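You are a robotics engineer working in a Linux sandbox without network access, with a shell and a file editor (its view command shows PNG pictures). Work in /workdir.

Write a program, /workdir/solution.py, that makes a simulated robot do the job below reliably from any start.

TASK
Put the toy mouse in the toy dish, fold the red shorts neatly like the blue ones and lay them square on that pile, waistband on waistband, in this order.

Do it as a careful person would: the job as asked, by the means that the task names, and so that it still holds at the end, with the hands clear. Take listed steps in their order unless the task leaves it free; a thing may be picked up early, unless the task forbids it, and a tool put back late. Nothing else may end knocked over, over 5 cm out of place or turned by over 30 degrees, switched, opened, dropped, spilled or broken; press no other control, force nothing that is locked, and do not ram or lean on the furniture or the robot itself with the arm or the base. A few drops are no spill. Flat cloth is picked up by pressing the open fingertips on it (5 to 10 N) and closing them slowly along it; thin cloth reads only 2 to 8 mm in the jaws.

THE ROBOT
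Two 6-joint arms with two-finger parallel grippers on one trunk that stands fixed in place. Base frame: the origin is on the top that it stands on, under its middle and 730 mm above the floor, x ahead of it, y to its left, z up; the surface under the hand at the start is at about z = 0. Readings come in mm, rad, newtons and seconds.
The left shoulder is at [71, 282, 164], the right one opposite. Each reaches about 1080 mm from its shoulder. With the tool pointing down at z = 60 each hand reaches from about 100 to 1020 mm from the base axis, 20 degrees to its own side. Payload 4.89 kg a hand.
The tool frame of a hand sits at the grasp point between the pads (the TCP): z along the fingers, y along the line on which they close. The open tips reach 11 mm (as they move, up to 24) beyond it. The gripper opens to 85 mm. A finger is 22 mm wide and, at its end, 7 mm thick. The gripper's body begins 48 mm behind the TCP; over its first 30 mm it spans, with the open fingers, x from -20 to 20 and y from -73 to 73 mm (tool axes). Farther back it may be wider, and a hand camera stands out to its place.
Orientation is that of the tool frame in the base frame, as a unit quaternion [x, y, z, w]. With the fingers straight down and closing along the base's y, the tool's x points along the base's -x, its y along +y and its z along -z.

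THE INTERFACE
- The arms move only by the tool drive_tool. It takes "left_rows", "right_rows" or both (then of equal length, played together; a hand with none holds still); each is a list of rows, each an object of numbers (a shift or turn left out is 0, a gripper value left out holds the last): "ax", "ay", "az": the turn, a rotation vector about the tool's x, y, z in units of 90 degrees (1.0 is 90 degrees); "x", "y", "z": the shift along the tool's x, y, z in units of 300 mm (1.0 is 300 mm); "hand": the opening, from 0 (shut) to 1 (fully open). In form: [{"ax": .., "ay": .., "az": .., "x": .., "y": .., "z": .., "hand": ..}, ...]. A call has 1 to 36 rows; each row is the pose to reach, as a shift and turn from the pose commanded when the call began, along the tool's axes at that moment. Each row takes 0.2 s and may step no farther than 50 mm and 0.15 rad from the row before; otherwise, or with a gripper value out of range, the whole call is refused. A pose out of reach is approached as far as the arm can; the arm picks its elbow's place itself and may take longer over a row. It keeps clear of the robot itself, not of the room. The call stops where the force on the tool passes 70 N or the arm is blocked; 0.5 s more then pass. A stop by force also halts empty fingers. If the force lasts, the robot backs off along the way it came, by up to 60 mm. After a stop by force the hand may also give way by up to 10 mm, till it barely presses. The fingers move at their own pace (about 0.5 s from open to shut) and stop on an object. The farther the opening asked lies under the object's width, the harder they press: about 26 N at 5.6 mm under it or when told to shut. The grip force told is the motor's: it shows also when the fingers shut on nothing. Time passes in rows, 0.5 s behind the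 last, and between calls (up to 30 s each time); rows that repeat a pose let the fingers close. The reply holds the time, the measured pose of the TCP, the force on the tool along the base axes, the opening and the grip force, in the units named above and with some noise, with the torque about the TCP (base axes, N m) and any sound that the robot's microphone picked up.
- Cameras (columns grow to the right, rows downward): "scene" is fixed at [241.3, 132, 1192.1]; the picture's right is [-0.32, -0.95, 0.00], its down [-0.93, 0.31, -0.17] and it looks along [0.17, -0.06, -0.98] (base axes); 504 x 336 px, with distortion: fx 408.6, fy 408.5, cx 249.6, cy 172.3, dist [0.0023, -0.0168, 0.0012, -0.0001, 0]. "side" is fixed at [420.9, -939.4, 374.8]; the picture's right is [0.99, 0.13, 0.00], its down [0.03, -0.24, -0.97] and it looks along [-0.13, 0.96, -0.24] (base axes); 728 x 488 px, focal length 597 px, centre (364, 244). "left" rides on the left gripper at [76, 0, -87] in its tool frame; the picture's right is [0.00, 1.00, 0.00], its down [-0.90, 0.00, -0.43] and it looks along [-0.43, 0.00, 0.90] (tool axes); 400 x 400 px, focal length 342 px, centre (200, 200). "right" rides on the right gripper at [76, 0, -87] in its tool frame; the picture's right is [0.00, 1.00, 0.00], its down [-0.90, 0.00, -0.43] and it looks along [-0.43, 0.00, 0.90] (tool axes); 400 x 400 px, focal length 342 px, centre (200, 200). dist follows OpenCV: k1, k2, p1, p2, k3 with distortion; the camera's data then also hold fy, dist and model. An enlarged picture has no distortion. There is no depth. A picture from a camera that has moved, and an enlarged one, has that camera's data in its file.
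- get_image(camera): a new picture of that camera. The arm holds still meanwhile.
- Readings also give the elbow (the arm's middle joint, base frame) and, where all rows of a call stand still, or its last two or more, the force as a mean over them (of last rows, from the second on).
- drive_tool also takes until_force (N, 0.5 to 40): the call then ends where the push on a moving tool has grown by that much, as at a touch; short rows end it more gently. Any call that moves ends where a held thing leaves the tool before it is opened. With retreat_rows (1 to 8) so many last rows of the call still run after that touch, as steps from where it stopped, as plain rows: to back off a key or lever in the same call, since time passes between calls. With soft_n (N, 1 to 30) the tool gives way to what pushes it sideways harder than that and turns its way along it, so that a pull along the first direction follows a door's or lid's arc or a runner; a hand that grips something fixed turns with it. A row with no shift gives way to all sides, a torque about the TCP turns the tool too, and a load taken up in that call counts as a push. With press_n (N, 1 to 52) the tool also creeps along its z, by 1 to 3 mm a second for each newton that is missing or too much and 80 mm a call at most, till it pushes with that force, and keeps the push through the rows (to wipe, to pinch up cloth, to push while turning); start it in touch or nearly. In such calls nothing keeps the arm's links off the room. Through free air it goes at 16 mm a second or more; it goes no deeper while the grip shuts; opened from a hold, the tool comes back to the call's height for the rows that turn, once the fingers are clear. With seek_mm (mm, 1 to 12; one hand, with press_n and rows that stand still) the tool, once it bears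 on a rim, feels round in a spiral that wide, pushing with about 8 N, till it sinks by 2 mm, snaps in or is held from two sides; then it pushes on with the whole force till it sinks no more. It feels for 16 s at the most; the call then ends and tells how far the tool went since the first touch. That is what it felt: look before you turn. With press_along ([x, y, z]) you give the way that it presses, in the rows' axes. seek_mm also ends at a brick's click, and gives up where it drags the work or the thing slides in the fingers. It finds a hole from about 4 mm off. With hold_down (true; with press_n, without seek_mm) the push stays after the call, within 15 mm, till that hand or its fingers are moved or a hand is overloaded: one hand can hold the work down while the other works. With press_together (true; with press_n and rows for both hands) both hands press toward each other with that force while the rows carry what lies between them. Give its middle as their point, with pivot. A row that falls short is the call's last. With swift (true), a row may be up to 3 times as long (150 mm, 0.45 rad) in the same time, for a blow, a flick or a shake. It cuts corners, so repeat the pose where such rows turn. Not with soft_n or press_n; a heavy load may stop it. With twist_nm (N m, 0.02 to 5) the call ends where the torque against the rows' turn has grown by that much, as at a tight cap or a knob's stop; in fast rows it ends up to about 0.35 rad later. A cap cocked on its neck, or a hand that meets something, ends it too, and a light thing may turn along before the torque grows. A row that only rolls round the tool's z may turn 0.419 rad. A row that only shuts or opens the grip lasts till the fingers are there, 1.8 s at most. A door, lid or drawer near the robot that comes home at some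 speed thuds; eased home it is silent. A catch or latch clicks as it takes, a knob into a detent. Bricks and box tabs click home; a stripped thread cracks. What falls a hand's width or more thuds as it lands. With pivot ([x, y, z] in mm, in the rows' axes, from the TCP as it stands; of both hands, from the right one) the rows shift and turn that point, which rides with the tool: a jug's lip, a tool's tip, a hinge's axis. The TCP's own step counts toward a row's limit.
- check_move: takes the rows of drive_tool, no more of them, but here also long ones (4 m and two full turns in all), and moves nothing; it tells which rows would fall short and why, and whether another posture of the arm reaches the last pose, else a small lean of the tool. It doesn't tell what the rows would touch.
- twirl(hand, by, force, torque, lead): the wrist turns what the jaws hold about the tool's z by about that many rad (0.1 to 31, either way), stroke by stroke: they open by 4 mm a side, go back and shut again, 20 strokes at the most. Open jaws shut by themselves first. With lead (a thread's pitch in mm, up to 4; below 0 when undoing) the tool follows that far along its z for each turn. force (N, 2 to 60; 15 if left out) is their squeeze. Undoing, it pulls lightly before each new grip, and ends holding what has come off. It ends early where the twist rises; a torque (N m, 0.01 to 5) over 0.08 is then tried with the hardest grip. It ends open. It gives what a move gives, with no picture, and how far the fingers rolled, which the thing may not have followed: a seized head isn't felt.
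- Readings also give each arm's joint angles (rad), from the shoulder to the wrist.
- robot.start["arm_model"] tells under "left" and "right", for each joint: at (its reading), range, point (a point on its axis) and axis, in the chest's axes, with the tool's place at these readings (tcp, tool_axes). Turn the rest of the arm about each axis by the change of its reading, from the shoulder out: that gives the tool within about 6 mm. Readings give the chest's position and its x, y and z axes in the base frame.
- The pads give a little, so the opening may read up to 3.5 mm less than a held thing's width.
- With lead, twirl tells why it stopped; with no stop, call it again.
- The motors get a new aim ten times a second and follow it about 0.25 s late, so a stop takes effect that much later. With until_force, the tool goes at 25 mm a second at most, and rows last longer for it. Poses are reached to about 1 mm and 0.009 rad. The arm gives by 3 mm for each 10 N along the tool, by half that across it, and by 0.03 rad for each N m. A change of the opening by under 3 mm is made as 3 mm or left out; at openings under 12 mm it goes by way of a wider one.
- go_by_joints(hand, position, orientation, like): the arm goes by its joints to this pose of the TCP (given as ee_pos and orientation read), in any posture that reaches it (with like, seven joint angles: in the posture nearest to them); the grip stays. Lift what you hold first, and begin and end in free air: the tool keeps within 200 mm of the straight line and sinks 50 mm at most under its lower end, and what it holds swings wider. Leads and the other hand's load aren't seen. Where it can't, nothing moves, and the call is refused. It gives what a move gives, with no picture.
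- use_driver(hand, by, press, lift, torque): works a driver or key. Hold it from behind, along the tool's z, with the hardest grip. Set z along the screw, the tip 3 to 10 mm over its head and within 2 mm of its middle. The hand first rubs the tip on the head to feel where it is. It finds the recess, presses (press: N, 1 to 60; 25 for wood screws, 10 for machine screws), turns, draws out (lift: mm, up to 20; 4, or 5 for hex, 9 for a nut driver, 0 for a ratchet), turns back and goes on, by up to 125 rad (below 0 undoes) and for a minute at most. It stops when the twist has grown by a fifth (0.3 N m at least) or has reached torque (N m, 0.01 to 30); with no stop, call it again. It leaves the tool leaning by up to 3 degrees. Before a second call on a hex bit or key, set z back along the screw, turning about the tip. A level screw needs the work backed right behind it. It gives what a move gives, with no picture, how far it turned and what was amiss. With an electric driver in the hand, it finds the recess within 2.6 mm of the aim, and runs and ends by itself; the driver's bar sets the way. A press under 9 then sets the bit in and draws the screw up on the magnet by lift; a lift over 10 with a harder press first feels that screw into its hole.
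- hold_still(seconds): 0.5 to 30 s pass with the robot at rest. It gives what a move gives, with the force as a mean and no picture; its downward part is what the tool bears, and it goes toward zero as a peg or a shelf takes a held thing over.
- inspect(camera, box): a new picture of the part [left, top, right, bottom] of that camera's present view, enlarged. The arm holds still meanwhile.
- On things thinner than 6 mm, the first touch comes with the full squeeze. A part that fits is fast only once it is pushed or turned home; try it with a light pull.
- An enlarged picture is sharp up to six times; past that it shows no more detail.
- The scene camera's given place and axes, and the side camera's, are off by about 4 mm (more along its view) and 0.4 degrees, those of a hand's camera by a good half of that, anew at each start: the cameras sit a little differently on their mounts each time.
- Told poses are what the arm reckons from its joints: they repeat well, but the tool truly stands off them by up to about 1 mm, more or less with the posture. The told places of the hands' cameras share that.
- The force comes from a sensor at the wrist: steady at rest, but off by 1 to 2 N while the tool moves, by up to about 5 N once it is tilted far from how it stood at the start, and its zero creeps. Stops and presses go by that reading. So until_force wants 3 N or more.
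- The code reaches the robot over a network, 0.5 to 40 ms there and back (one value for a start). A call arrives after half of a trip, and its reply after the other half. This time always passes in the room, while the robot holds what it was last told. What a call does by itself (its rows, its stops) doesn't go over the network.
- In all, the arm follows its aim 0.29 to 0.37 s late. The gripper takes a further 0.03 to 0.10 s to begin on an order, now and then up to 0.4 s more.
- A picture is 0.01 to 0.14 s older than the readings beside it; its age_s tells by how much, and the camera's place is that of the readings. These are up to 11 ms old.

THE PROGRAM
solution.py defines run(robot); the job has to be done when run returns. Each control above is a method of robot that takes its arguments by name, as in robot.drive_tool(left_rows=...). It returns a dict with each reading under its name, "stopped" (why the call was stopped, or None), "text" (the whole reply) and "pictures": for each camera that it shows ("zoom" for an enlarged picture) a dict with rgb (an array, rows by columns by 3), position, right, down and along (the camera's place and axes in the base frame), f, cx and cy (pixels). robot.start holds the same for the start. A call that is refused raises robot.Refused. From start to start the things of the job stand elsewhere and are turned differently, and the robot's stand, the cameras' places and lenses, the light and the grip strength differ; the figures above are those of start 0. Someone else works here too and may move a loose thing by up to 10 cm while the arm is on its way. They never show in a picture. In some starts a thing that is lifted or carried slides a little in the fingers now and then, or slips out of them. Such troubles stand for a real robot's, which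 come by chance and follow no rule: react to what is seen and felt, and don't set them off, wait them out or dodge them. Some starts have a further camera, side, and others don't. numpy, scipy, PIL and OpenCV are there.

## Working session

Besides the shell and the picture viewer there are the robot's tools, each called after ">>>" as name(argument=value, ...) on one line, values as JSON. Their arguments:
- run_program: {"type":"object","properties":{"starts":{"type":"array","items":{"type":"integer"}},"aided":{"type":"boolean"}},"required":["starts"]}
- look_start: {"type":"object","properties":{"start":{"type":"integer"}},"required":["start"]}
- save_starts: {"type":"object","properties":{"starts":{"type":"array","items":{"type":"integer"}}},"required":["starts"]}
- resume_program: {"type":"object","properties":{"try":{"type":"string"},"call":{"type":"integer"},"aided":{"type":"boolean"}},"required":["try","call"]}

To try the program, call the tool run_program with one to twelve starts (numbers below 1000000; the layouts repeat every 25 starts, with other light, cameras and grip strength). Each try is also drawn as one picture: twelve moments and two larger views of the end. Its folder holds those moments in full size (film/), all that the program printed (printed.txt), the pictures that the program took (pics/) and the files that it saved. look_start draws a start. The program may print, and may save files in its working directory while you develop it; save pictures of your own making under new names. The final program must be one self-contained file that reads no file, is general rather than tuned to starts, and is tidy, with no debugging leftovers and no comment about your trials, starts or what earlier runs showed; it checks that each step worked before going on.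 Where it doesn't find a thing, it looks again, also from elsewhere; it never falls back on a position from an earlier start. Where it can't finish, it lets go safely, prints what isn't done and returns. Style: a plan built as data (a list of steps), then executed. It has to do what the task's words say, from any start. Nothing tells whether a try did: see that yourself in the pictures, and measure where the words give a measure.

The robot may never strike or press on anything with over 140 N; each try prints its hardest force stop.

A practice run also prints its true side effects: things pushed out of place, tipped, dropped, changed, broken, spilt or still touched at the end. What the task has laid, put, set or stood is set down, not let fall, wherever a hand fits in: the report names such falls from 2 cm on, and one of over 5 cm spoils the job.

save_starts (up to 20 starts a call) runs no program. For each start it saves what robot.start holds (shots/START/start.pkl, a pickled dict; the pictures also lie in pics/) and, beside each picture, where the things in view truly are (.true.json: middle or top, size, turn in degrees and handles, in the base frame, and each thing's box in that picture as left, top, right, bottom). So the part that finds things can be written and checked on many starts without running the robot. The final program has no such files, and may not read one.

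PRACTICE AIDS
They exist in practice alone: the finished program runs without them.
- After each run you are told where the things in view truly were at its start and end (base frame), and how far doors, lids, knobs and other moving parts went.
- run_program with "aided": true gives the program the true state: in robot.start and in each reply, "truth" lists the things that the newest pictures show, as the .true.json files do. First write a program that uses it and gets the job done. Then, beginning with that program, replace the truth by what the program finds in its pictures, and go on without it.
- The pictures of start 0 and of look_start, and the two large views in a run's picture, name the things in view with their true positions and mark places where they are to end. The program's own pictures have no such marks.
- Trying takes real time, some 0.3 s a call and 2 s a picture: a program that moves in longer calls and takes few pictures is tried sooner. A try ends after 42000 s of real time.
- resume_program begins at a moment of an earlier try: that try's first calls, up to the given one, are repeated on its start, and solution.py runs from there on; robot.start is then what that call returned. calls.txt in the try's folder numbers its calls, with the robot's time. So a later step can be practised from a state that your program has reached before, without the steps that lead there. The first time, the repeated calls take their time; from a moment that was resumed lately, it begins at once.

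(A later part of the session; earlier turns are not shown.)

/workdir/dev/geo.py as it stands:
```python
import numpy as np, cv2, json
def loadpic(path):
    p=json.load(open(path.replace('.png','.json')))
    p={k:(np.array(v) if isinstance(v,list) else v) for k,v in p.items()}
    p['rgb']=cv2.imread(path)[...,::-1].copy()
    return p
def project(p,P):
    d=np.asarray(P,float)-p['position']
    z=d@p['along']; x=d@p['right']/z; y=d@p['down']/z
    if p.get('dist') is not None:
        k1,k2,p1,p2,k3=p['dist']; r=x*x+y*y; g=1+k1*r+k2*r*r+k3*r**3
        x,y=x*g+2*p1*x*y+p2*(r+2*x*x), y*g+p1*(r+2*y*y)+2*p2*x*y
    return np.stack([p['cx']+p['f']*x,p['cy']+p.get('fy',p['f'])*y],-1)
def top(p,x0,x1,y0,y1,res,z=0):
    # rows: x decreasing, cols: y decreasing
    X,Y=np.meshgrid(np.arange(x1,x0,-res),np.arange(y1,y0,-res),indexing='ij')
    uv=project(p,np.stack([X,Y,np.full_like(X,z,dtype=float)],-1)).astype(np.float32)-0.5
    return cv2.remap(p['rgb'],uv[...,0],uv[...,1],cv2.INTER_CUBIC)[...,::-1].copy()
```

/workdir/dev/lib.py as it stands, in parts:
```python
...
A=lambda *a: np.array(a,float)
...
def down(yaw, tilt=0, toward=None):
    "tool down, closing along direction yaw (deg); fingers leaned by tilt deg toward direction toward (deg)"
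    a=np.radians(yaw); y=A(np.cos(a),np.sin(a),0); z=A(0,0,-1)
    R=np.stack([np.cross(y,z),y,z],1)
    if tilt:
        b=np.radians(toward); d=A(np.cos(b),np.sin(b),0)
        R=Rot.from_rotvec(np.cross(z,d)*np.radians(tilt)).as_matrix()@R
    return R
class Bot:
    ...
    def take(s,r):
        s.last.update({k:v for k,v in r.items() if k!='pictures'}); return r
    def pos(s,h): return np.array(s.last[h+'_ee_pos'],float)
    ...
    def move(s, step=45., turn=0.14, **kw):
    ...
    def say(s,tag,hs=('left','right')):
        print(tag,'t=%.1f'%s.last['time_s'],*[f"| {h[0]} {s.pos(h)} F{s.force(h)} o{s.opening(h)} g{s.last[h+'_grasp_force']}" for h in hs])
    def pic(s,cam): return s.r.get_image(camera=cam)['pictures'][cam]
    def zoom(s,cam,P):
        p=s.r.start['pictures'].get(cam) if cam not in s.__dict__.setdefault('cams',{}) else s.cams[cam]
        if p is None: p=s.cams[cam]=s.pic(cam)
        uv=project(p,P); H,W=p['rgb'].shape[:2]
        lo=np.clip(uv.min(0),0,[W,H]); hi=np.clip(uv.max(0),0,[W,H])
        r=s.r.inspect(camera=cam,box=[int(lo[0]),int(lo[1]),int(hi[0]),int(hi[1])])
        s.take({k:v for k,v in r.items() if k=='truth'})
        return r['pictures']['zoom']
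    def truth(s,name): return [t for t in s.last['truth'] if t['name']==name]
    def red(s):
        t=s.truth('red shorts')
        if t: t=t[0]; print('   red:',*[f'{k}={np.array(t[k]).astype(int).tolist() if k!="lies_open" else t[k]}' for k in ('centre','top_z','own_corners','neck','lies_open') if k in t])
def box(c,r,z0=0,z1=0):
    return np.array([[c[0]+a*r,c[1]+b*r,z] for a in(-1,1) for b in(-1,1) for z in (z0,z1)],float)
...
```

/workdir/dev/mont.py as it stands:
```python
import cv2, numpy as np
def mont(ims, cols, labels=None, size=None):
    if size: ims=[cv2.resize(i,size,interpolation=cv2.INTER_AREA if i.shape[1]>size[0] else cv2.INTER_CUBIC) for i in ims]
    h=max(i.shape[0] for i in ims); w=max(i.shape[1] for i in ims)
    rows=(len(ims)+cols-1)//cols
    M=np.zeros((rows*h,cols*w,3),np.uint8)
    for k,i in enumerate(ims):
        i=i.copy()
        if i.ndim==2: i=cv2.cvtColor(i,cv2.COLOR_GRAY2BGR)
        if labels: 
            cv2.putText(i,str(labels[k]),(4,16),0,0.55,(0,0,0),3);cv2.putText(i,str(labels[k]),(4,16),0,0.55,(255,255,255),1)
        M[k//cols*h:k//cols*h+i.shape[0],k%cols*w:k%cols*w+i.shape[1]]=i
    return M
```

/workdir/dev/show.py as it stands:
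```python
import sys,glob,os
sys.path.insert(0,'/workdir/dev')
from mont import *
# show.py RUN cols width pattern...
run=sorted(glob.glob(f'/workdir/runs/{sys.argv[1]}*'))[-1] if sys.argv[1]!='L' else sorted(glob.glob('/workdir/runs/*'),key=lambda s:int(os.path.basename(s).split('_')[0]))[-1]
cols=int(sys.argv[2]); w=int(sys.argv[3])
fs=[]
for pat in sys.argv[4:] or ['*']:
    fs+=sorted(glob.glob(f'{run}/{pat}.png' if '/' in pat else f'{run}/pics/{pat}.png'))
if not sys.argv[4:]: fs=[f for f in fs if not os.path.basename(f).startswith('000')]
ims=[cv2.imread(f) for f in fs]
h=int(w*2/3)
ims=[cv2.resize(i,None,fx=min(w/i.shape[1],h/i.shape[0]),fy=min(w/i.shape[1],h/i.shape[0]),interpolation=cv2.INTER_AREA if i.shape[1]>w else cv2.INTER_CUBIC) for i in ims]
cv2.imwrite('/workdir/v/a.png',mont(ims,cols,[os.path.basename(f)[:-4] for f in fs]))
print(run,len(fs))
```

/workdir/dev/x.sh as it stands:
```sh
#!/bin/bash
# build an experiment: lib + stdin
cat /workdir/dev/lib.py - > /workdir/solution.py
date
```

View /workdir/v/a.png

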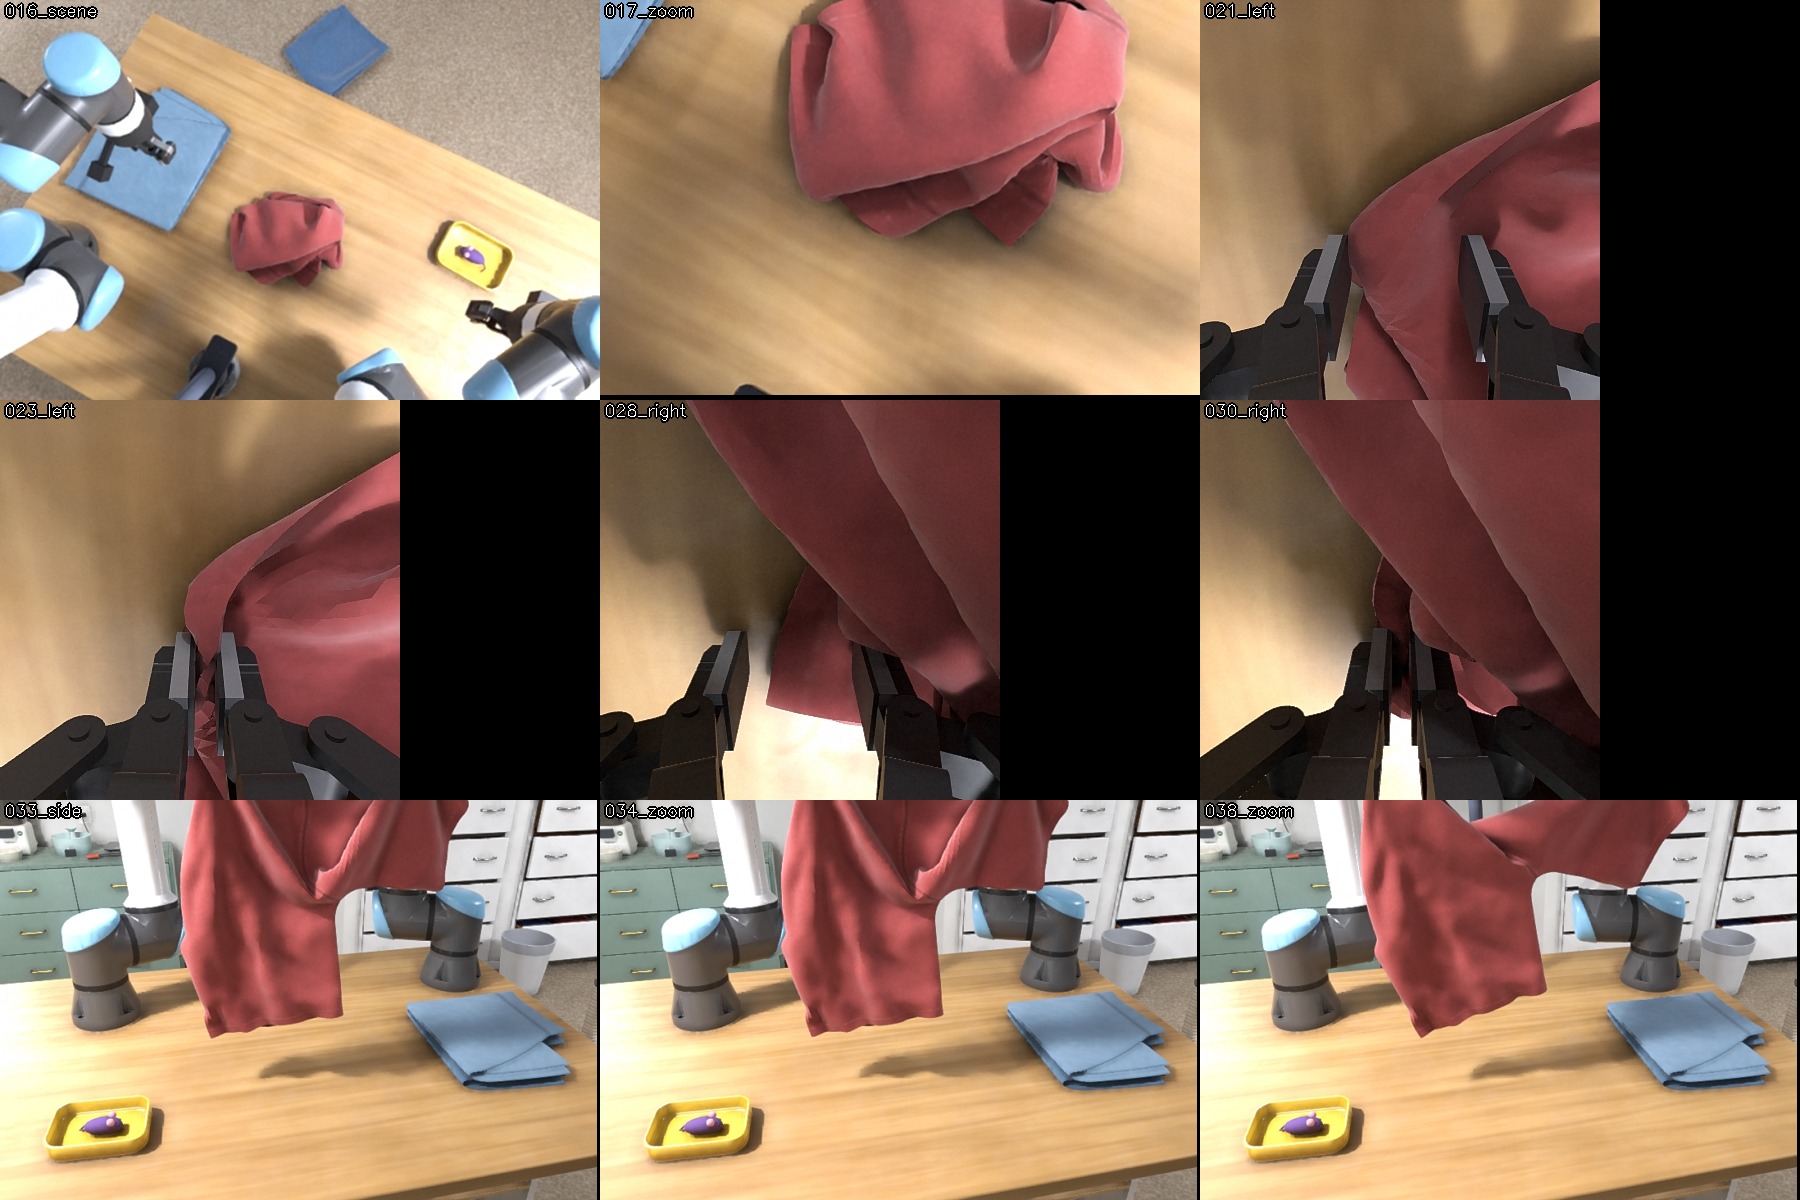

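```bash
cd /workdir; cat >> dev/lib.py <<'E'
def pinch(b,h,p,yaw,o=40,f=7,n=6,z=0,R=None,pics=False):
    R=down(yaw) if R is None else R
    b.move(**{h:[(A(p[0],p[1],z+90),R,o),(A(p[0],p[1],z+27),R,o)]})
    r=b.take(b.r.drive_tool(**{h+'_rows':[{'hand':o/85}]*3},press_n=f)); b.say('pressed',[h])
    if pics: b.pic(h)
    r=b.take(b.r.drive_tool(**{h+'_rows':[{'hand':o/85*(1-i/n)} for i in range(1,n+1)]},press_n=f)); b.say('closed',[h])
    if pics: b.pic(h)
E
sed -i "s/print(tag,'t=%.1f'%s.last\['time_s'\],/print(tag,'t=%.1f(%d)'%(s.last['time_s'],time.time()-s.t0),/" dev/lib.py
dev/x.sh <<'E'
def run(robot):
    b=Bot(robot)
    b.move(left=[(A(400,0,300),down(90)),(A(300,250,300),down(90))],right=[(A(300,-500,300),down(90)),(A(300,-400,300),down(90))]); b.say('away')
    pinch(b,'left',A(219,12),0,pics=True)
    b.move(left=[(A(190,40,50),None),(A(190,170,60),None)]); b.red()
    b.zoom('scene',box([280,30],200))
    w=b.truth('red shorts')[0]['own_corners'][3]
    pinch(b,'right',A(w[0]+6,w[1]+6),0)
    b.move(left=[(A(250,120,300),down(0)),(A(350,140,580),down(0))],right=[(A(250,-120,300),down(0)),(A(350,-140,580),down(0))]); b.say('up')
    b.zoom('side',box([350,0],300,0,620)); b.red()
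    b.move(left=[(A(350,200,580),down(0))],right=[(A(350,-200,580),down(0))],until_force=4); b.say('w')
    b.zoom('side',box([350,0],300,0,620)); b.red()
E
```

```text
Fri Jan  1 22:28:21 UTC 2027
```

>>> resume_program(try="005_start4", call=9, aided=true)

```text
start 4: the program ran to its end; ended at 55 s after 17 calls; force stops 0; side effects: clean shorts is still touched; picture: runs/007_start4/film.png
truly, at the start (base frame, mm): toy mouse middle [399.0, 373.0, 45.0], turned 126.0 degrees; toy dish top [469.0, -388.0, 4.0], turned 86.0 degrees; red shorts middle [326.0, -19.0, 34.0], its own corners (two of the hem, then the upper outer ends) [[372.0, -13.0, 1.0], [321.0, 106.0, 1.0], [223.0, 70.0, 5.0], [247.0, -77.0, 2.0]], the middle of its top edge [281.0, 46.0, 1.0], 18% lying open; folded blue shorts middle [358.0, 372.0, 24.0], turned 2.0 degrees; folded blue shorts middle [372.0, 354.0, 8.0], turned 0.0 degrees; toy dish middle [469.0, -388.0, 15.0], turned 86.0 degrees
truly, at the end (base frame, mm): toy mouse middle [469.0, -387.0, 17.0], turned 86.0 degrees; toy dish top [469.0, -388.0, 4.0], turned 86.0 degrees; red shorts middle [359.0, 4.0, 333.0], its own corners (two of the hem, then the upper outer ends) [[393.0, -205.0, 101.0], [379.0, 147.0, 78.0], [369.0, 199.0, 537.0], [336.0, -150.0, 551.0]], the middle of its top edge [300.0, 34.0, 522.0], 14% lying open
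away t=29.5(3) | l [302.9 250.1 300.5] F[ 0.  -0.4 -0.1] o50.4 g0.1 | r [ 299.6 -399.9  300.4] F[-0.3  0.2  0.1] o85.3 g0.1
pressed t=34.1(21) | l [219.3  10.8  30.6] F[-0.3  0.   6.9] o40.7 g0.5
closed t=36.7(47) | l [219.2  11.1  30. ] F[1.6 0.  6.7] o11.2 g21.4
   red: centre=[276, 41, 29] top_z=108 own_corners=[[363, -8, 1], [326, 173, 1], [222, 210, 5], [222, -51, 2]] neck=[274, 119, 2] lies_open=0.23
pressed t=43.0(97) | r [225.1 -45.1  27.2] F[-1.  -0.4  4. ] o40.0 g0.1
closed t=50.0(166) | r [226.4 -44.5  28. ] F[0.4 2.4 7. ] o7.1 g8.3
up t=53.5(190) | l [348.6 140.8 580.6] F[-0.4 -1.3 -2. ] o11.2 g22.2 | r [ 348.9 -138.9  577.3] F[-0.6  0.4 -1.1] o2.8 g22.2
   red: centre=[361, -1, 333] top_z=566 own_corners=[[394, -223, 104], [413, 119, 83], [370, 196, 542], [335, -146, 551]] neck=[296, 35, 517] lies_open=0.16
STOP stopped in row 1 (right hand): the force on the tool changed by as much as was asked; the commanded pose now lies on the row's line, as far along as the tool got
w t=54.7(200) | l [349.3 144.4 580.3] F[-0.4 -2.2 -1.6] o11.2 g22.1 | r [ 349.2 -143.   577.5] F[ 0.1  2.5 -0.8] o2.8 g21.9
   red: centre=[359, 4, 333] top_z=565 own_corners=[[394, -206, 101], [378, 146, 78], [369, 199, 537], [336, -150, 551]] neck=[300, 35, 522] lies_open=0.14
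```

```bash
cd /workdir; python3 dev/show.py L 3 500 '*left' '*zoom'
```

```text
/workdir/runs/007_start4 5
```

View /workdir/v/a.png

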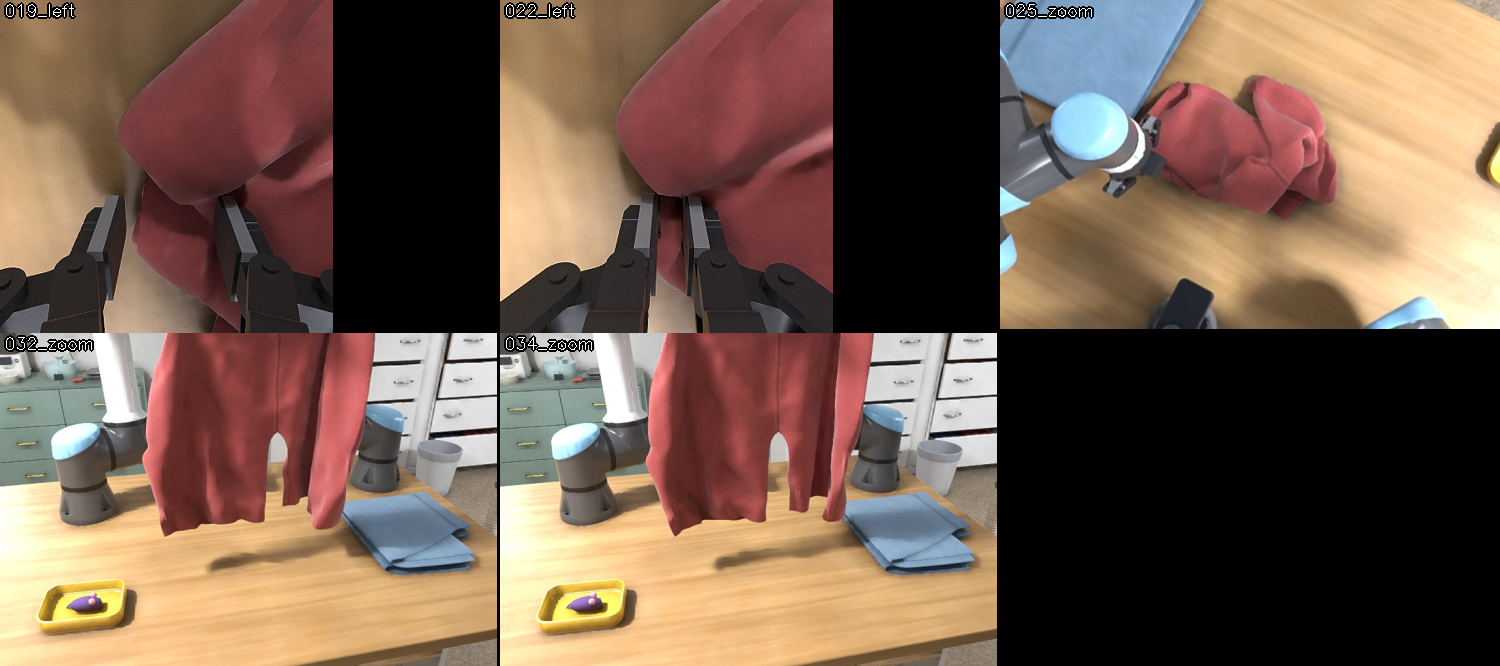

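```bash
cd /workdir; dev/x.sh <<'E'
def run(robot):
    b=Bot(robot)
    def both(x,z,y=-90,w=143): return (A(x,y+w,z),down(0)),(A(x,y-w,z),down(0))
    def go(*pts,**kw):
        l,r=zip(*[both(*p) for p in pts]); b.move(left=list(l),right=list(r),**kw)
    go((150,560)); b.say('near'); b.red()
    go((190,480),(560,110),(630,45)); b.say('laid'); b.red()
    b.pic('side')
    b.take(robot.drive_tool(left_rows=[{'hand':.4}],right_rows=[{'hand':.4}]))
    b.move(left=[(A(650,53,120),None),(A(500,500,350),None)],right=[(A(650,-233,120),None),(A(450,-650,350),None)]); b.say('away')
    b.zoom('scene',box([400,-70],300)); b.red(); print(b.truth('red shorts'))
    b.pic('side')
E
```

```text
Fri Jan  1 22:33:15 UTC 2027
```

>>> resume_program(try="007_start4", call=25, aided=true)

```text
start 4: the program ran to its end; ended at 67 s after 8 calls; force stops 0; side effects: none; picture: runs/008_start4/film.png
truly, at the start (base frame, mm): toy mouse middle [399.0, 373.0, 45.0], turned 126.0 degrees; toy dish top [469.0, -388.0, 4.0], turned 86.0 degrees; red shorts middle [326.0, -19.0, 34.0], its own corners (two of the hem, then the upper outer ends) [[372.0, -13.0, 1.0], [321.0, 106.0, 1.0], [223.0, 70.0, 5.0], [247.0, -77.0, 2.0]], the middle of its top edge [281.0, 46.0, 1.0], 18% lying open; folded blue shorts middle [358.0, 372.0, 24.0], turned 2.0 degrees; folded blue shorts middle [372.0, 354.0, 8.0], turned 0.0 degrees; toy dish middle [469.0, -388.0, 15.0], turned 86.0 degrees
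truly, at the end (base frame, mm): toy mouse middle [469.0, -387.0, 17.0], turned 86.0 degrees; toy dish top [469.0, -388.0, 4.0], turned 86.0 degrees; red shorts middle [420.0, -88.0, 8.0], its own corners (two of the hem, then the upper outer ends) [[183.0, -298.0, 11.0], [232.0, 83.0, 1.0], [616.0, 102.0, 6.0], [633.0, -242.0, 22.0]], the middle of its top edge [640.0, -71.0, 8.0], 73% lying open; folded blue shorts middle [358.0, 372.0, 24.0], turned 2.0 degrees; folded blue shorts middle [372.0, 354.0, 8.0], turned 0.0 degrees; toy dish middle [469.0, -388.0, 15.0], turned 86.0 degrees
near t=56.3(8) | l [149.5  53.2 559.1] F[ 0.2 -2.8 -1.5] o11.2 g21.8 | r [ 148.4 -233.6  560.2] F[-0.1  2.5 -0.8] o2.8 g21.4
   red: centre=[134, -91, 314] top_z=548 own_corners=[[114, -300, 84], [138, 31, 57], [168, 107, 514], [135, -241, 534]] neck=[98, -56, 504] lies_open=0.15
laid t=60.5(39) | l [632.4  51.9  48.4] F[-1.  -5.3 -0.5] o11.2 g21.9 | r [ 627.8 -237.5   45.6] F[-0.8  4.9  0.3] o2.8 g21.8
   red: centre=[420, -88, 9] top_z=44 own_corners=[[183, -298, 11], [232, 83, 1], [614, 102, 5], [614, -244, 22]] neck=[626, -66, 43] lies_open=0.72
away t=66.8(67) | l [501.2 500.3 351.3] F[-0.3 -0.4  0.2] o34.0 g0.0 | r [ 451.1 -647.7  352. ] F[-0.1  0.2  0.3] o33.6 g0.1
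   red: centre=[420, -88, 8] top_z=38 own_corners=[[183, -298, 11], [232, 83, 1], [616, 102, 6], [633, -242, 22]] neck=[640, -71, 8] lies_open=0.73
[{'name': 'red shorts', 'centre': [420.0, -88.0, 8.0], 'corners': [[224.0, 116.0, 13.0], [179.0, -303.0, 23.0], [640.0, -257.0, 16.0], [629.0, 91.0, 3.0]], 'top_z': 38.0, 'own_corners': [[183.0, -298.0, 11.0], [232.0, 83.0, 1.0], [616.0, 102.0, 6.0], [633.0, -242.0, 22.0]], 'lies_open': 0.73, 'neck': [640.0, -71.0, 8.0]}]
```

```bash
cd /workdir; tail -3 runs/007_start4/calls.txt; python3 dev/show.py L 2 800 '*side' '*zoom'
```

```text
24 53.5 s inspect
25 54.7 s drive_tool
26 54.7 s inspect
/workdir/runs/008_start4 3
```

View /workdir/v/a.png

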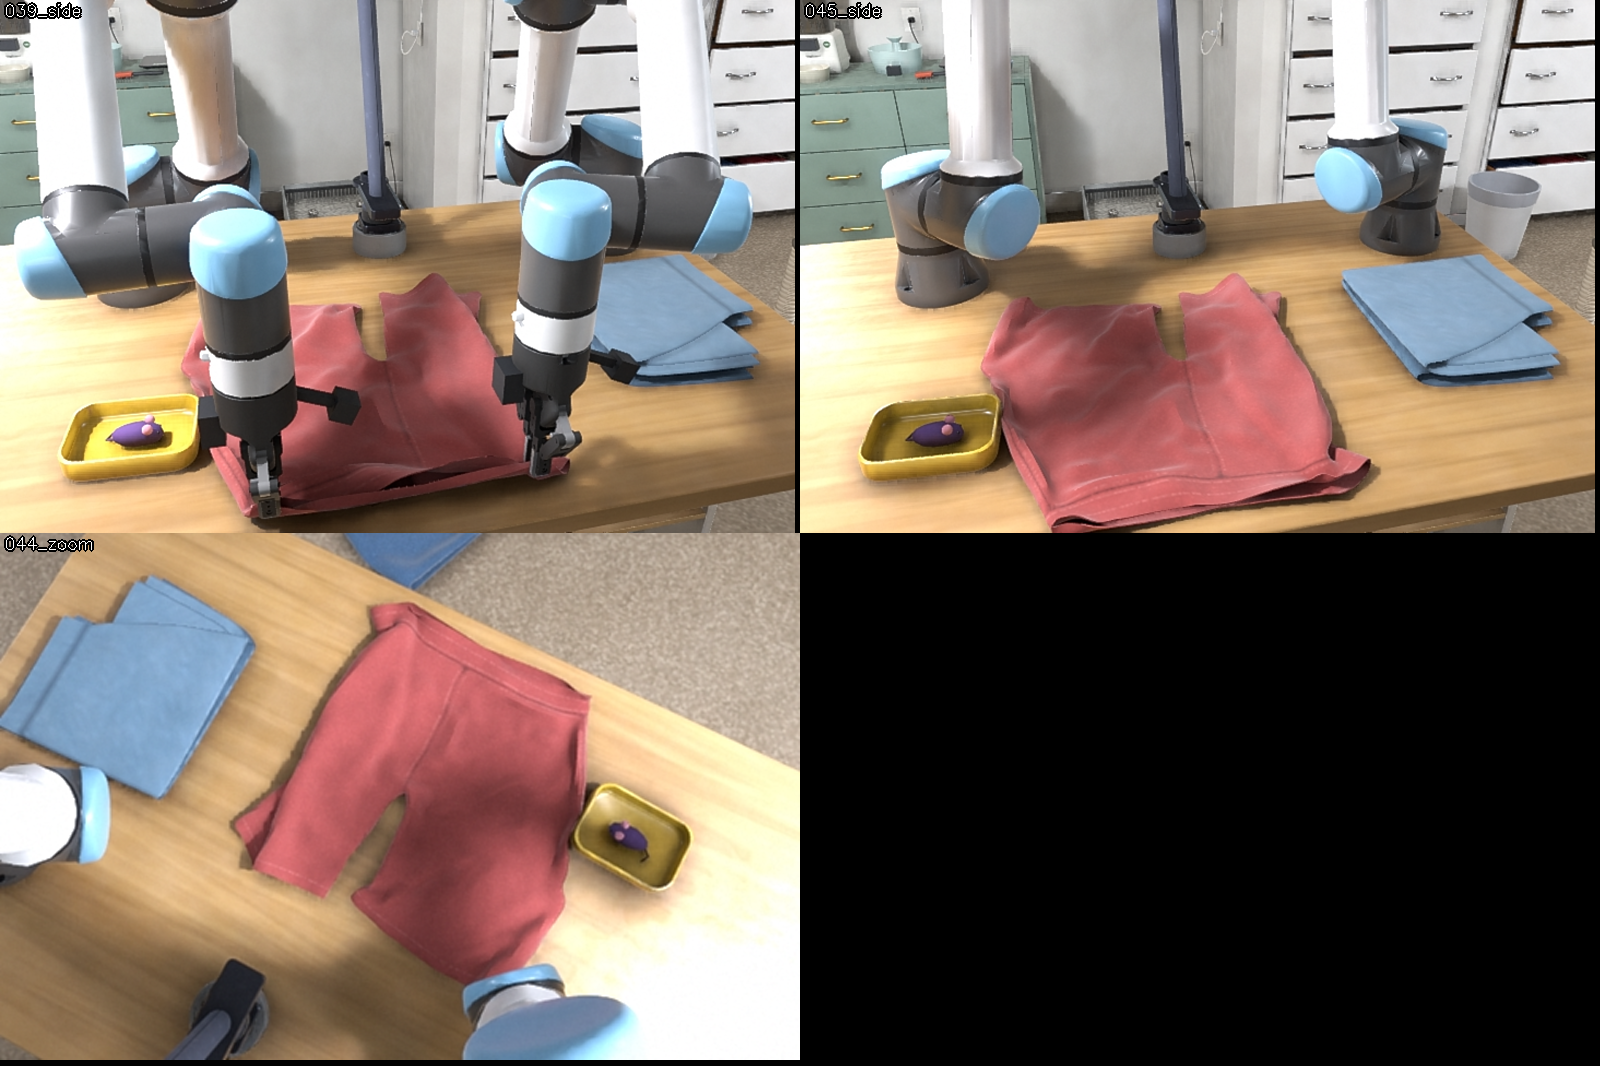

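```bash
cd /workdir; cat >> dev/geo.py <<'E'
def grid(im,x1,y1,res,step=50):
    im=im.copy(); H,W=im.shape[:2]
    for x in range(int(x1//step*step),int(x1-H*res),-step):
        r=int((x1-x)/res); cv2.putText(im,str(x),(2,r+4),0,0.4,(255,255,255),1)
        for y in range(int(y1//step*step),int(y1-W*res),-step):
            c=int((y1-y)/res); cv2.drawMarker(im,(c,r),(255,255,255),0,5)
    for y in range(int(y1//step*step),int(y1-W*res),-step):
        cv2.putText(im,str(y),(int((y1-y)/res)-12,H-4),0,0.4,(255,255,255),1)
    return im
E
python3 -c "
import sys;sys.path.insert(0,'dev')
from mont import *;from geo import *
a=grid(top(loadpic('runs/004_start4/pics/001_zoom.png'),160,580,180,560,.55,z=32),580,560,.55)
b=grid(top(loadpic('runs/008_start4/pics/044_zoom.png'),100,700,-400,200,.8,z=5),700,200,.8)
cv2.imwrite('v/a.png',mont([a,b],2))
"
```

```text
(no output)
```

View /workdir/v/a.png

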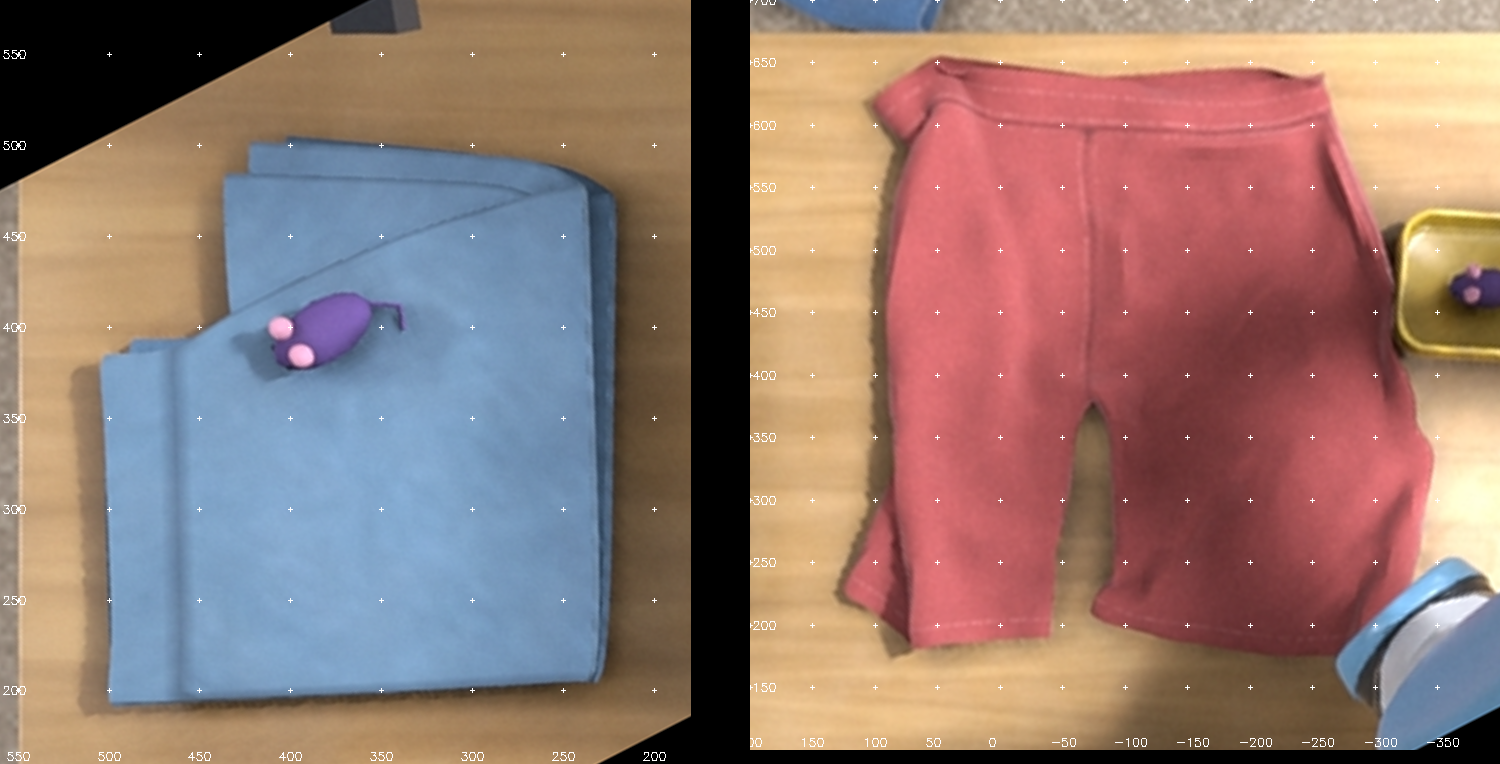

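```bash
cd /workdir; tail -4 runs/008_start4/calls.txt; dev/x.sh <<'E'
def run(robot):
    b=Bot(robot)
    b.move(left=[(A(330,370,300),down(90),85)]); b.pic('left')
    b.move(left=[(A(560,430,130),down(-90,35,180),85)]); b.pic('left')
    b.move(left=[(A(560,200,250),down(0),40)],right=[(A(560,-300,250),down(0),40)])
    pinch(b,'left',A(615,85),-25,pics=False)
    pinch(b,'right',A(627,-243),0,pics=False)
    def both(x,z,y=-75,w=165): return (A(x,y+w,z),down(0)),(A(x,y-w,z),down(0))
    def go(*pts,**kw):
        l,r=zip(*[both(*p) for p in pts]); b.move(left=list(l),right=list(r),**kw)
    go((300,400,-75,160),(200,540,-75,160)); b.red()
    go((200,540,-75,200),until_force=4); b.say('taut'); b.red()
    w=(b.pos('left')[1]-b.pos('right')[1])/2-2
    b.pic('side')
    go((150,540,-75,w),(190,480,-75,w),(560,110,-60,w),(630,40,-60,w)); b.say('laid'); b.red()
    b.take(robot.drive_tool(left_rows=[{'hand':.4}],right_rows=[{'hand':.4}]))
    b.move(left=[(b.pos('left')+A(20,0,80),None),(A(500,600,350),None)],right=[(b.pos('right')+A(20,0,80),None),(A(450,-750,350),None)]); b.say('away')
    b.zoom('scene',box([400,-70],300)); b.red(); print(b.truth('red shorts'))
    b.pic('side')
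E
```

```text
30 66.8 s drive_tool
31 66.8 s get_image
32 66.8 s inspect
33 66.8 s get_image
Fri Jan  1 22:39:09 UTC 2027
```

>>> resume_program(try="008_start4", call=30, aided=true)

```text
start 4: the program ran to its end; ended at 111 s after 20 calls; force stops 0; side effects: none; picture: runs/009_start4/film.png
truly, at the start (base frame, mm): toy mouse middle [399.0, 373.0, 45.0], turned 126.0 degrees; toy dish top [469.0, -388.0, 4.0], turned 86.0 degrees; red shorts middle [326.0, -19.0, 34.0], its own corners (two of the hem, then the upper outer ends) [[372.0, -13.0, 1.0], [321.0, 106.0, 1.0], [223.0, 70.0, 5.0], [247.0, -77.0, 2.0]], the middle of its top edge [281.0, 46.0, 1.0], 18% lying open; folded blue shorts middle [358.0, 372.0, 24.0], turned 2.0 degrees; folded blue shorts middle [372.0, 354.0, 8.0], turned 0.0 degrees; toy dish middle [469.0, -388.0, 15.0], turned 86.0 degrees
truly, at the end (base frame, mm): toy mouse middle [469.0, -387.0, 17.0], turned 86.0 degrees; toy dish top [469.0, -388.0, 4.0], turned 86.0 degrees; red shorts middle [426.0, -70.0, 7.0], its own corners (two of the hem, then the upper outer ends) [[201.0, -343.0, 15.0], [248.0, 115.0, 1.0], [644.0, 125.0, 9.0], [653.0, -230.0, 24.0]], the middle of its top edge [647.0, -51.0, 8.0], 78% lying open; folded blue shorts middle [358.0, 372.0, 24.0], turned 2.0 degrees; toy fish middle [503.0, -1015.0, 13.0], turned 175.0 degrees; folded blue shorts middle [372.0, 354.0, 8.0], turned 0.0 degrees
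pressed t=81.3(20) | l [615.7  83.7  24. ] F[ 0.2 -0.6  6.5] o42.4 g1.0
closed t=88.5(74) | l [615.3  84.   26.9] F[ 1.3 -1.   6.3] o7.6 g6.5
pressed t=91.8(98) | r [ 627.3 -243.2   25. ] F[-1.1 -0.3  6.3] o40.5 g0.8
closed t=94.6(121) | r [ 627.1 -242.4   27.1] F[-1.4  0.   6.9] o3.6 g22.3
   red: centre=[203, -81, 306] top_z=541 own_corners=[[206, -325, 77], [262, 78, 84], [198, 101, 519], [201, -229, 541]] neck=[176, -51, 481] lies_open=0.13
STOP stopped in row 1 (right hand): the force on the tool changed by as much as was asked; the commanded pose now lies on the row's line, as far along as the tool got
taut t=100.7(167) | l [200.3  97.7 537.7] F[ 0.  -1.4 -1.6] o6.9 g4.3 | r [ 201.3 -248.1  539.2] F[ 0.   0.7 -0.8] o3.6 g21.8
   red: centre=[195, -82, 308] top_z=542 own_corners=[[206, -334, 76], [227, 103, 79], [198, 112, 516], [201, -243, 542]] neck=[181, -59, 508] lies_open=0.13
laid t=105.2(196) | l [631.5 110.6  42. ] F[-0.9 -0.5  0.4] o6.9 g4.5 | r [ 629.8 -231.4   40.3] F[-0.7  0.2  0.7] o3.6 g21.7
   red: centre=[426, -71, 8] top_z=44 own_corners=[[201, -343, 15], [248, 115, 1], [629, 125, 21], [630, -226, 44]] neck=[647, -50, 10] lies_open=0.77
away t=110.8(213) | l [497.9 600.3 349. ] F[-0.6 -0.9 -0.1] o33.6 g0.1 | r [ 448.5 -750.7  347.8] F[0.  0.3 0.3] o34.4 g0.0
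   red: centre=[426, -70, 7] top_z=38 own_corners=[[201, -343, 15], [248, 115, 1], [644, 125, 9], [653, -230, 24]] neck=[647, -51, 8] lies_open=0.78
[{'name': 'red shorts', 'centre': [426.0, -70.0, 7.0], 'corners': [[649.0, 123.0, 18.0], [198.0, 128.0, 24.0], [201.0, -343.0, 15.0], [651.0, -240.0, 11.0]], 'top_z': 38.0, 'own_corners': [[201.0, -343.0, 15.0], [248.0, 115.0, 1.0], [644.0, 125.0, 9.0], [653.0, -230.0, 24.0]], 'lies_open': 0.78, 'neck': [647.0, -51.0, 8.0]}]
```

```bash
cd /workdir; python3 dev/show.py L 3 660 '0[1-9]*left' '0[1-9]*side' '*zoom'
```

```text
/workdir/runs/009_start4 5
```

View /workdir/v/a.png

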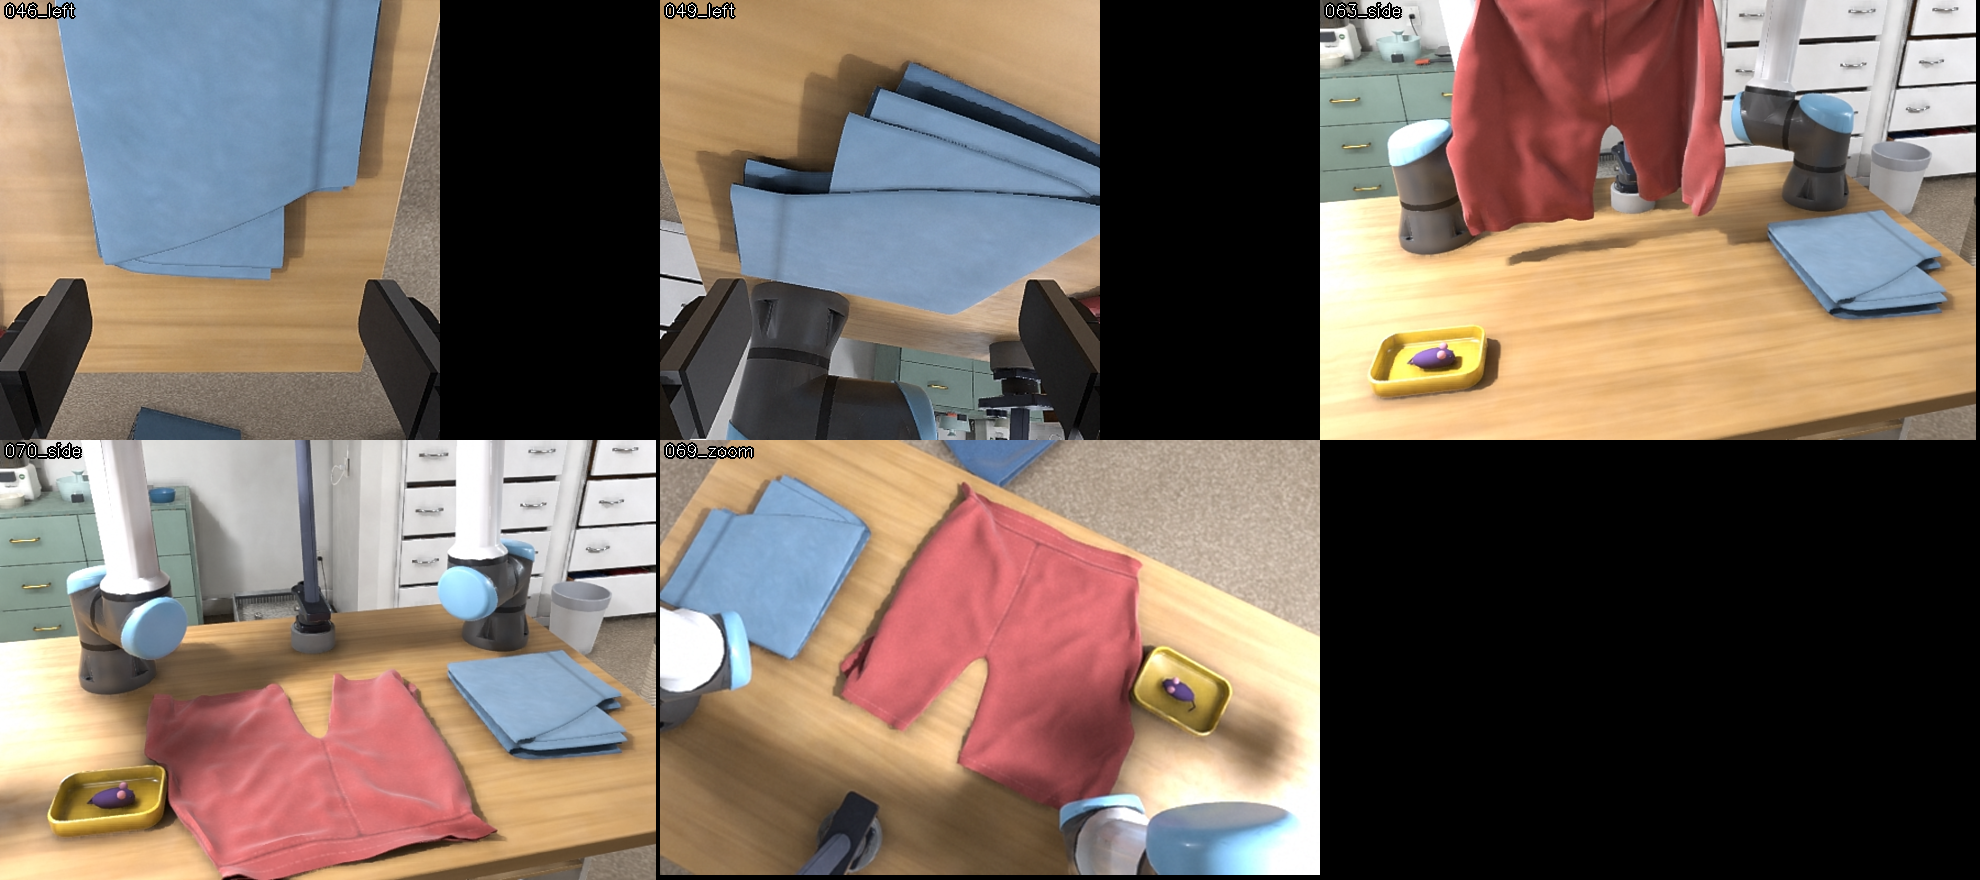

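```bash
cd /workdir; cat > dev/rect.py <<'E'
import sys,glob,os
sys.path.insert(0,'/workdir/dev')
from mont import *;from geo import *
# rect.py RUN pattern x0 x1 y0 y1 res z
run=sorted(glob.glob(f'/workdir/runs/{sys.argv[1]}*'))[-1] if sys.argv[1]!='L' else sorted(glob.glob('/workdir/runs/*'),key=lambda s:int(os.path.basename(s).split('_')[0]))[-1]
fs=[f for p in sys.argv[2].split(',') for f in sorted(glob.glob(f'{run}/pics/{p}.png'))]
x0,x1,y0,y1,res,z=map(float,sys.argv[3:9])
ims=[grid(top(loadpic(f),x0,x1,y0,y1,res,z=z),x1,y1,res) for f in fs]
cv2.imwrite('/workdir/v/a.png',mont(ims,min(len(ims),int(1900//ims[0].shape[1])),[os.path.basename(f)[:-4] for f in fs]))
E
python3 dev/rect.py L '*zoom' 120 700 -400 200 0.8 5; tail -4 runs/009_start4/calls.txt
```

```text
47 110.8 s drive_tool
48 110.9 s get_image
49 110.9 s inspect
50 110.9 s get_image
```

View /workdir/v/a.png

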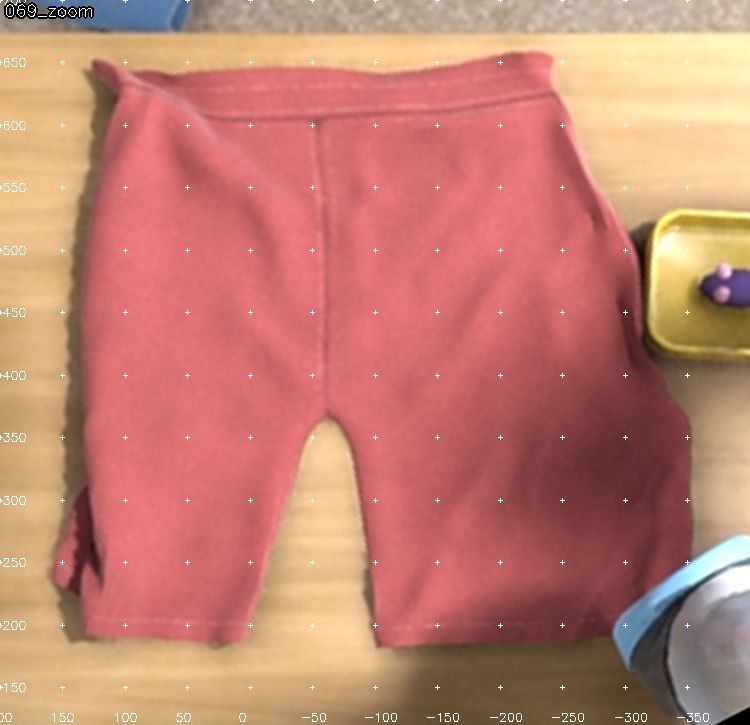

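```bash
cd /workdir; cat >> dev/lib.py <<'E'
def pinch2(b,spec,f=7,z=0):
    "spec: hand -> (xy, R, opening)"
    b.move(**{h:[(A(p[0],p[1],z+90),R,o),(A(p[0],p[1],z+24),R,o)] for h,(p,R,o) in spec.items()})
    r=b.take(b.r.drive_tool(**{h+'_rows':[{'hand':o/85}]*2 for h,(p,R,o) in spec.items()},press_n=f)); b.say('pressed',spec)
    n=int(np.ceil((max(o for p,R,o in spec.values())-14)/9))
    r=b.take(b.r.drive_tool(**{h+'_rows':[{'hand':(o+(14-o)*i/n)/85} for i in range(1,n+1)]+[{'hand':0}] for h,(p,R,o) in spec.items()},press_n=f)); b.say('closed',spec)
def release(b,hs,o=30):
    b.take(b.r.drive_tool(**{h+'_rows':[{'hand':o/85}] for h in hs}))
E
dev/x.sh <<'E'
def run(robot):
    b=Bot(robot)
    b.move(left=[(A(600,-30,250),down(90),40)],right=[(A(230,-120,250),down(90),85)])
    pinch2(b,dict(left=(A(620,-70),down(90),40),right=(A(217,-58),down(90),85)))
    b.pic('right')
    def both(y,z,w=201): return (A(418+w,y,z),down(90)),(A(418-w,y,z),down(90))
    def go(*pts,**kw):
        l,r=zip(*[both(*p) for p in pts]); b.move(left=list(l),right=list(r),**kw)
    go((-60,150),(-20,370)); b.say('up'); b.red(); b.pic('side'); b.pic('left')
    go((130,350),(100,280),(-140,70),(-200,32)); b.say('laid'); b.red()
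    release(b,['left','right'])
    b.move(left=[(b.pos('left')+A(0,-20,80),None),(A(500,600,350),None)],right=[(b.pos('right')+A(0,-20,80),None),(A(450,-750,350),None)]); b.say('away')
    b.zoom('scene',box([400,-70],300)); b.red(); print(b.truth('red shorts'))
    b.pic('side')
E
```

```text
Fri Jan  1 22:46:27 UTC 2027
```

>>> resume_program(try="008_start4", call=30, aided=true)

```text
start 4: the program ran to its end; ended at 97 s after 14 calls; force stops 0; side effects: none; picture: runs/010_start4/film.png
truly, at the start (base frame, mm): toy mouse middle [399.0, 373.0, 45.0], turned 126.0 degrees; toy dish top [469.0, -388.0, 4.0], turned 86.0 degrees; red shorts middle [326.0, -19.0, 34.0], its own corners (two of the hem, then the upper outer ends) [[372.0, -13.0, 1.0], [321.0, 106.0, 1.0], [223.0, 70.0, 5.0], [247.0, -77.0, 2.0]], the middle of its top edge [281.0, 46.0, 1.0], 18% lying open; folded blue shorts middle [358.0, 372.0, 24.0], turned 2.0 degrees; folded blue shorts middle [372.0, 354.0, 8.0], turned 0.0 degrees; toy dish middle [469.0, -388.0, 15.0], turned 86.0 degrees
truly, at the end (base frame, mm): toy mouse middle [469.0, -387.0, 17.0], turned 86.0 degrees; toy dish top [469.0, -388.0, 4.0], turned 86.0 degrees; red shorts middle [418.0, -86.0, 8.0], its own corners (two of the hem, then the upper outer ends) [[175.0, 45.0, 3.0], [185.0, 49.0, 21.0], [645.0, -33.0, 32.0], [641.0, -45.0, 1.0]], the middle of its top edge [637.0, -217.0, 24.0], 47% lying open; folded blue shorts middle [358.0, 372.0, 24.0], turned 2.0 degrees; toy fish middle [503.0, -1015.0, 13.0], turned 175.0 degrees; folded blue shorts middle [372.0, 354.0, 8.0], turned 0.0 degrees
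pressed t=73.7(13) | l [620.7 -69.6  25.6] F[-1.4  1.4  7.9] o40.5 g0.5 | r [217.  -57.3  20.7] F[-0.3 -0.3  0. ] o85.3 g0.2
closed t=83.1(94) | l [621.  -70.   27.4] F[-0.7 -1.   6.6] o4.8 g22.1 | r [217.6 -57.7  26.5] F[-1.4 -2.1 10.2] o5.6 g3.0
up t=86.5(117) | l [621.2 -20.7 366.8] F[-1.3 -0.1 -1.1] o4.8 g22.2 | r [216.1 -20.1 367.3] F[ 0.3 -0.3 -0.7] o3.6 g22.1
   red: centre=[419, -21, 225] top_z=359 own_corners=[[181, -37, 99], [187, -3, 97], [646, 15, 176], [635, -49, 178]] neck=[640, -23, 359] lies_open=0.15
laid t=90.3(144) | l [ 618.3 -200.2   33.4] F[0.2 1.  3.3] o5.2 g21.9 | r [ 217.3 -199.8   33. ] F[0.7 1.6 2.2] o4.1 g22.3
   red: centre=[418, -87, 8] top_z=34 own_corners=[[175, 45, 3], [185, 48, 21], [646, -34, 33], [641, -44, 1]] neck=[638, -202, 25] lies_open=0.46
away t=96.8(163) | l [498.4 600.2 346.9] F[-0.4 -0.2  0.1] o30.0 g0.2 | r [ 450.4 -751.4  349.2] F[0.4 0.6 0.4] o30.0 g0.1
   red: centre=[418, -86, 8] top_z=34 own_corners=[[175, 45, 3], [185, 49, 21], [645, -33, 32], [641, -45, 1]] neck=[637, -217, 24] lies_open=0.47
[{'name': 'red shorts', 'centre': [418.0, -86.0, 8.0], 'corners': [[648.0, -33.0, 24.0], [184.0, 63.0, 23.0], [196.0, -206.0, 14.0], [637.0, -217.0, 24.0]], 'top_z': 34.0, 'own_corners': [[175.0, 45.0, 3.0], [185.0, 49.0, 21.0], [645.0, -33.0, 32.0], [641.0, -45.0, 1.0]], 'lies_open': 0.47, 'neck': [637.0, -217.0, 24.0]}]
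```

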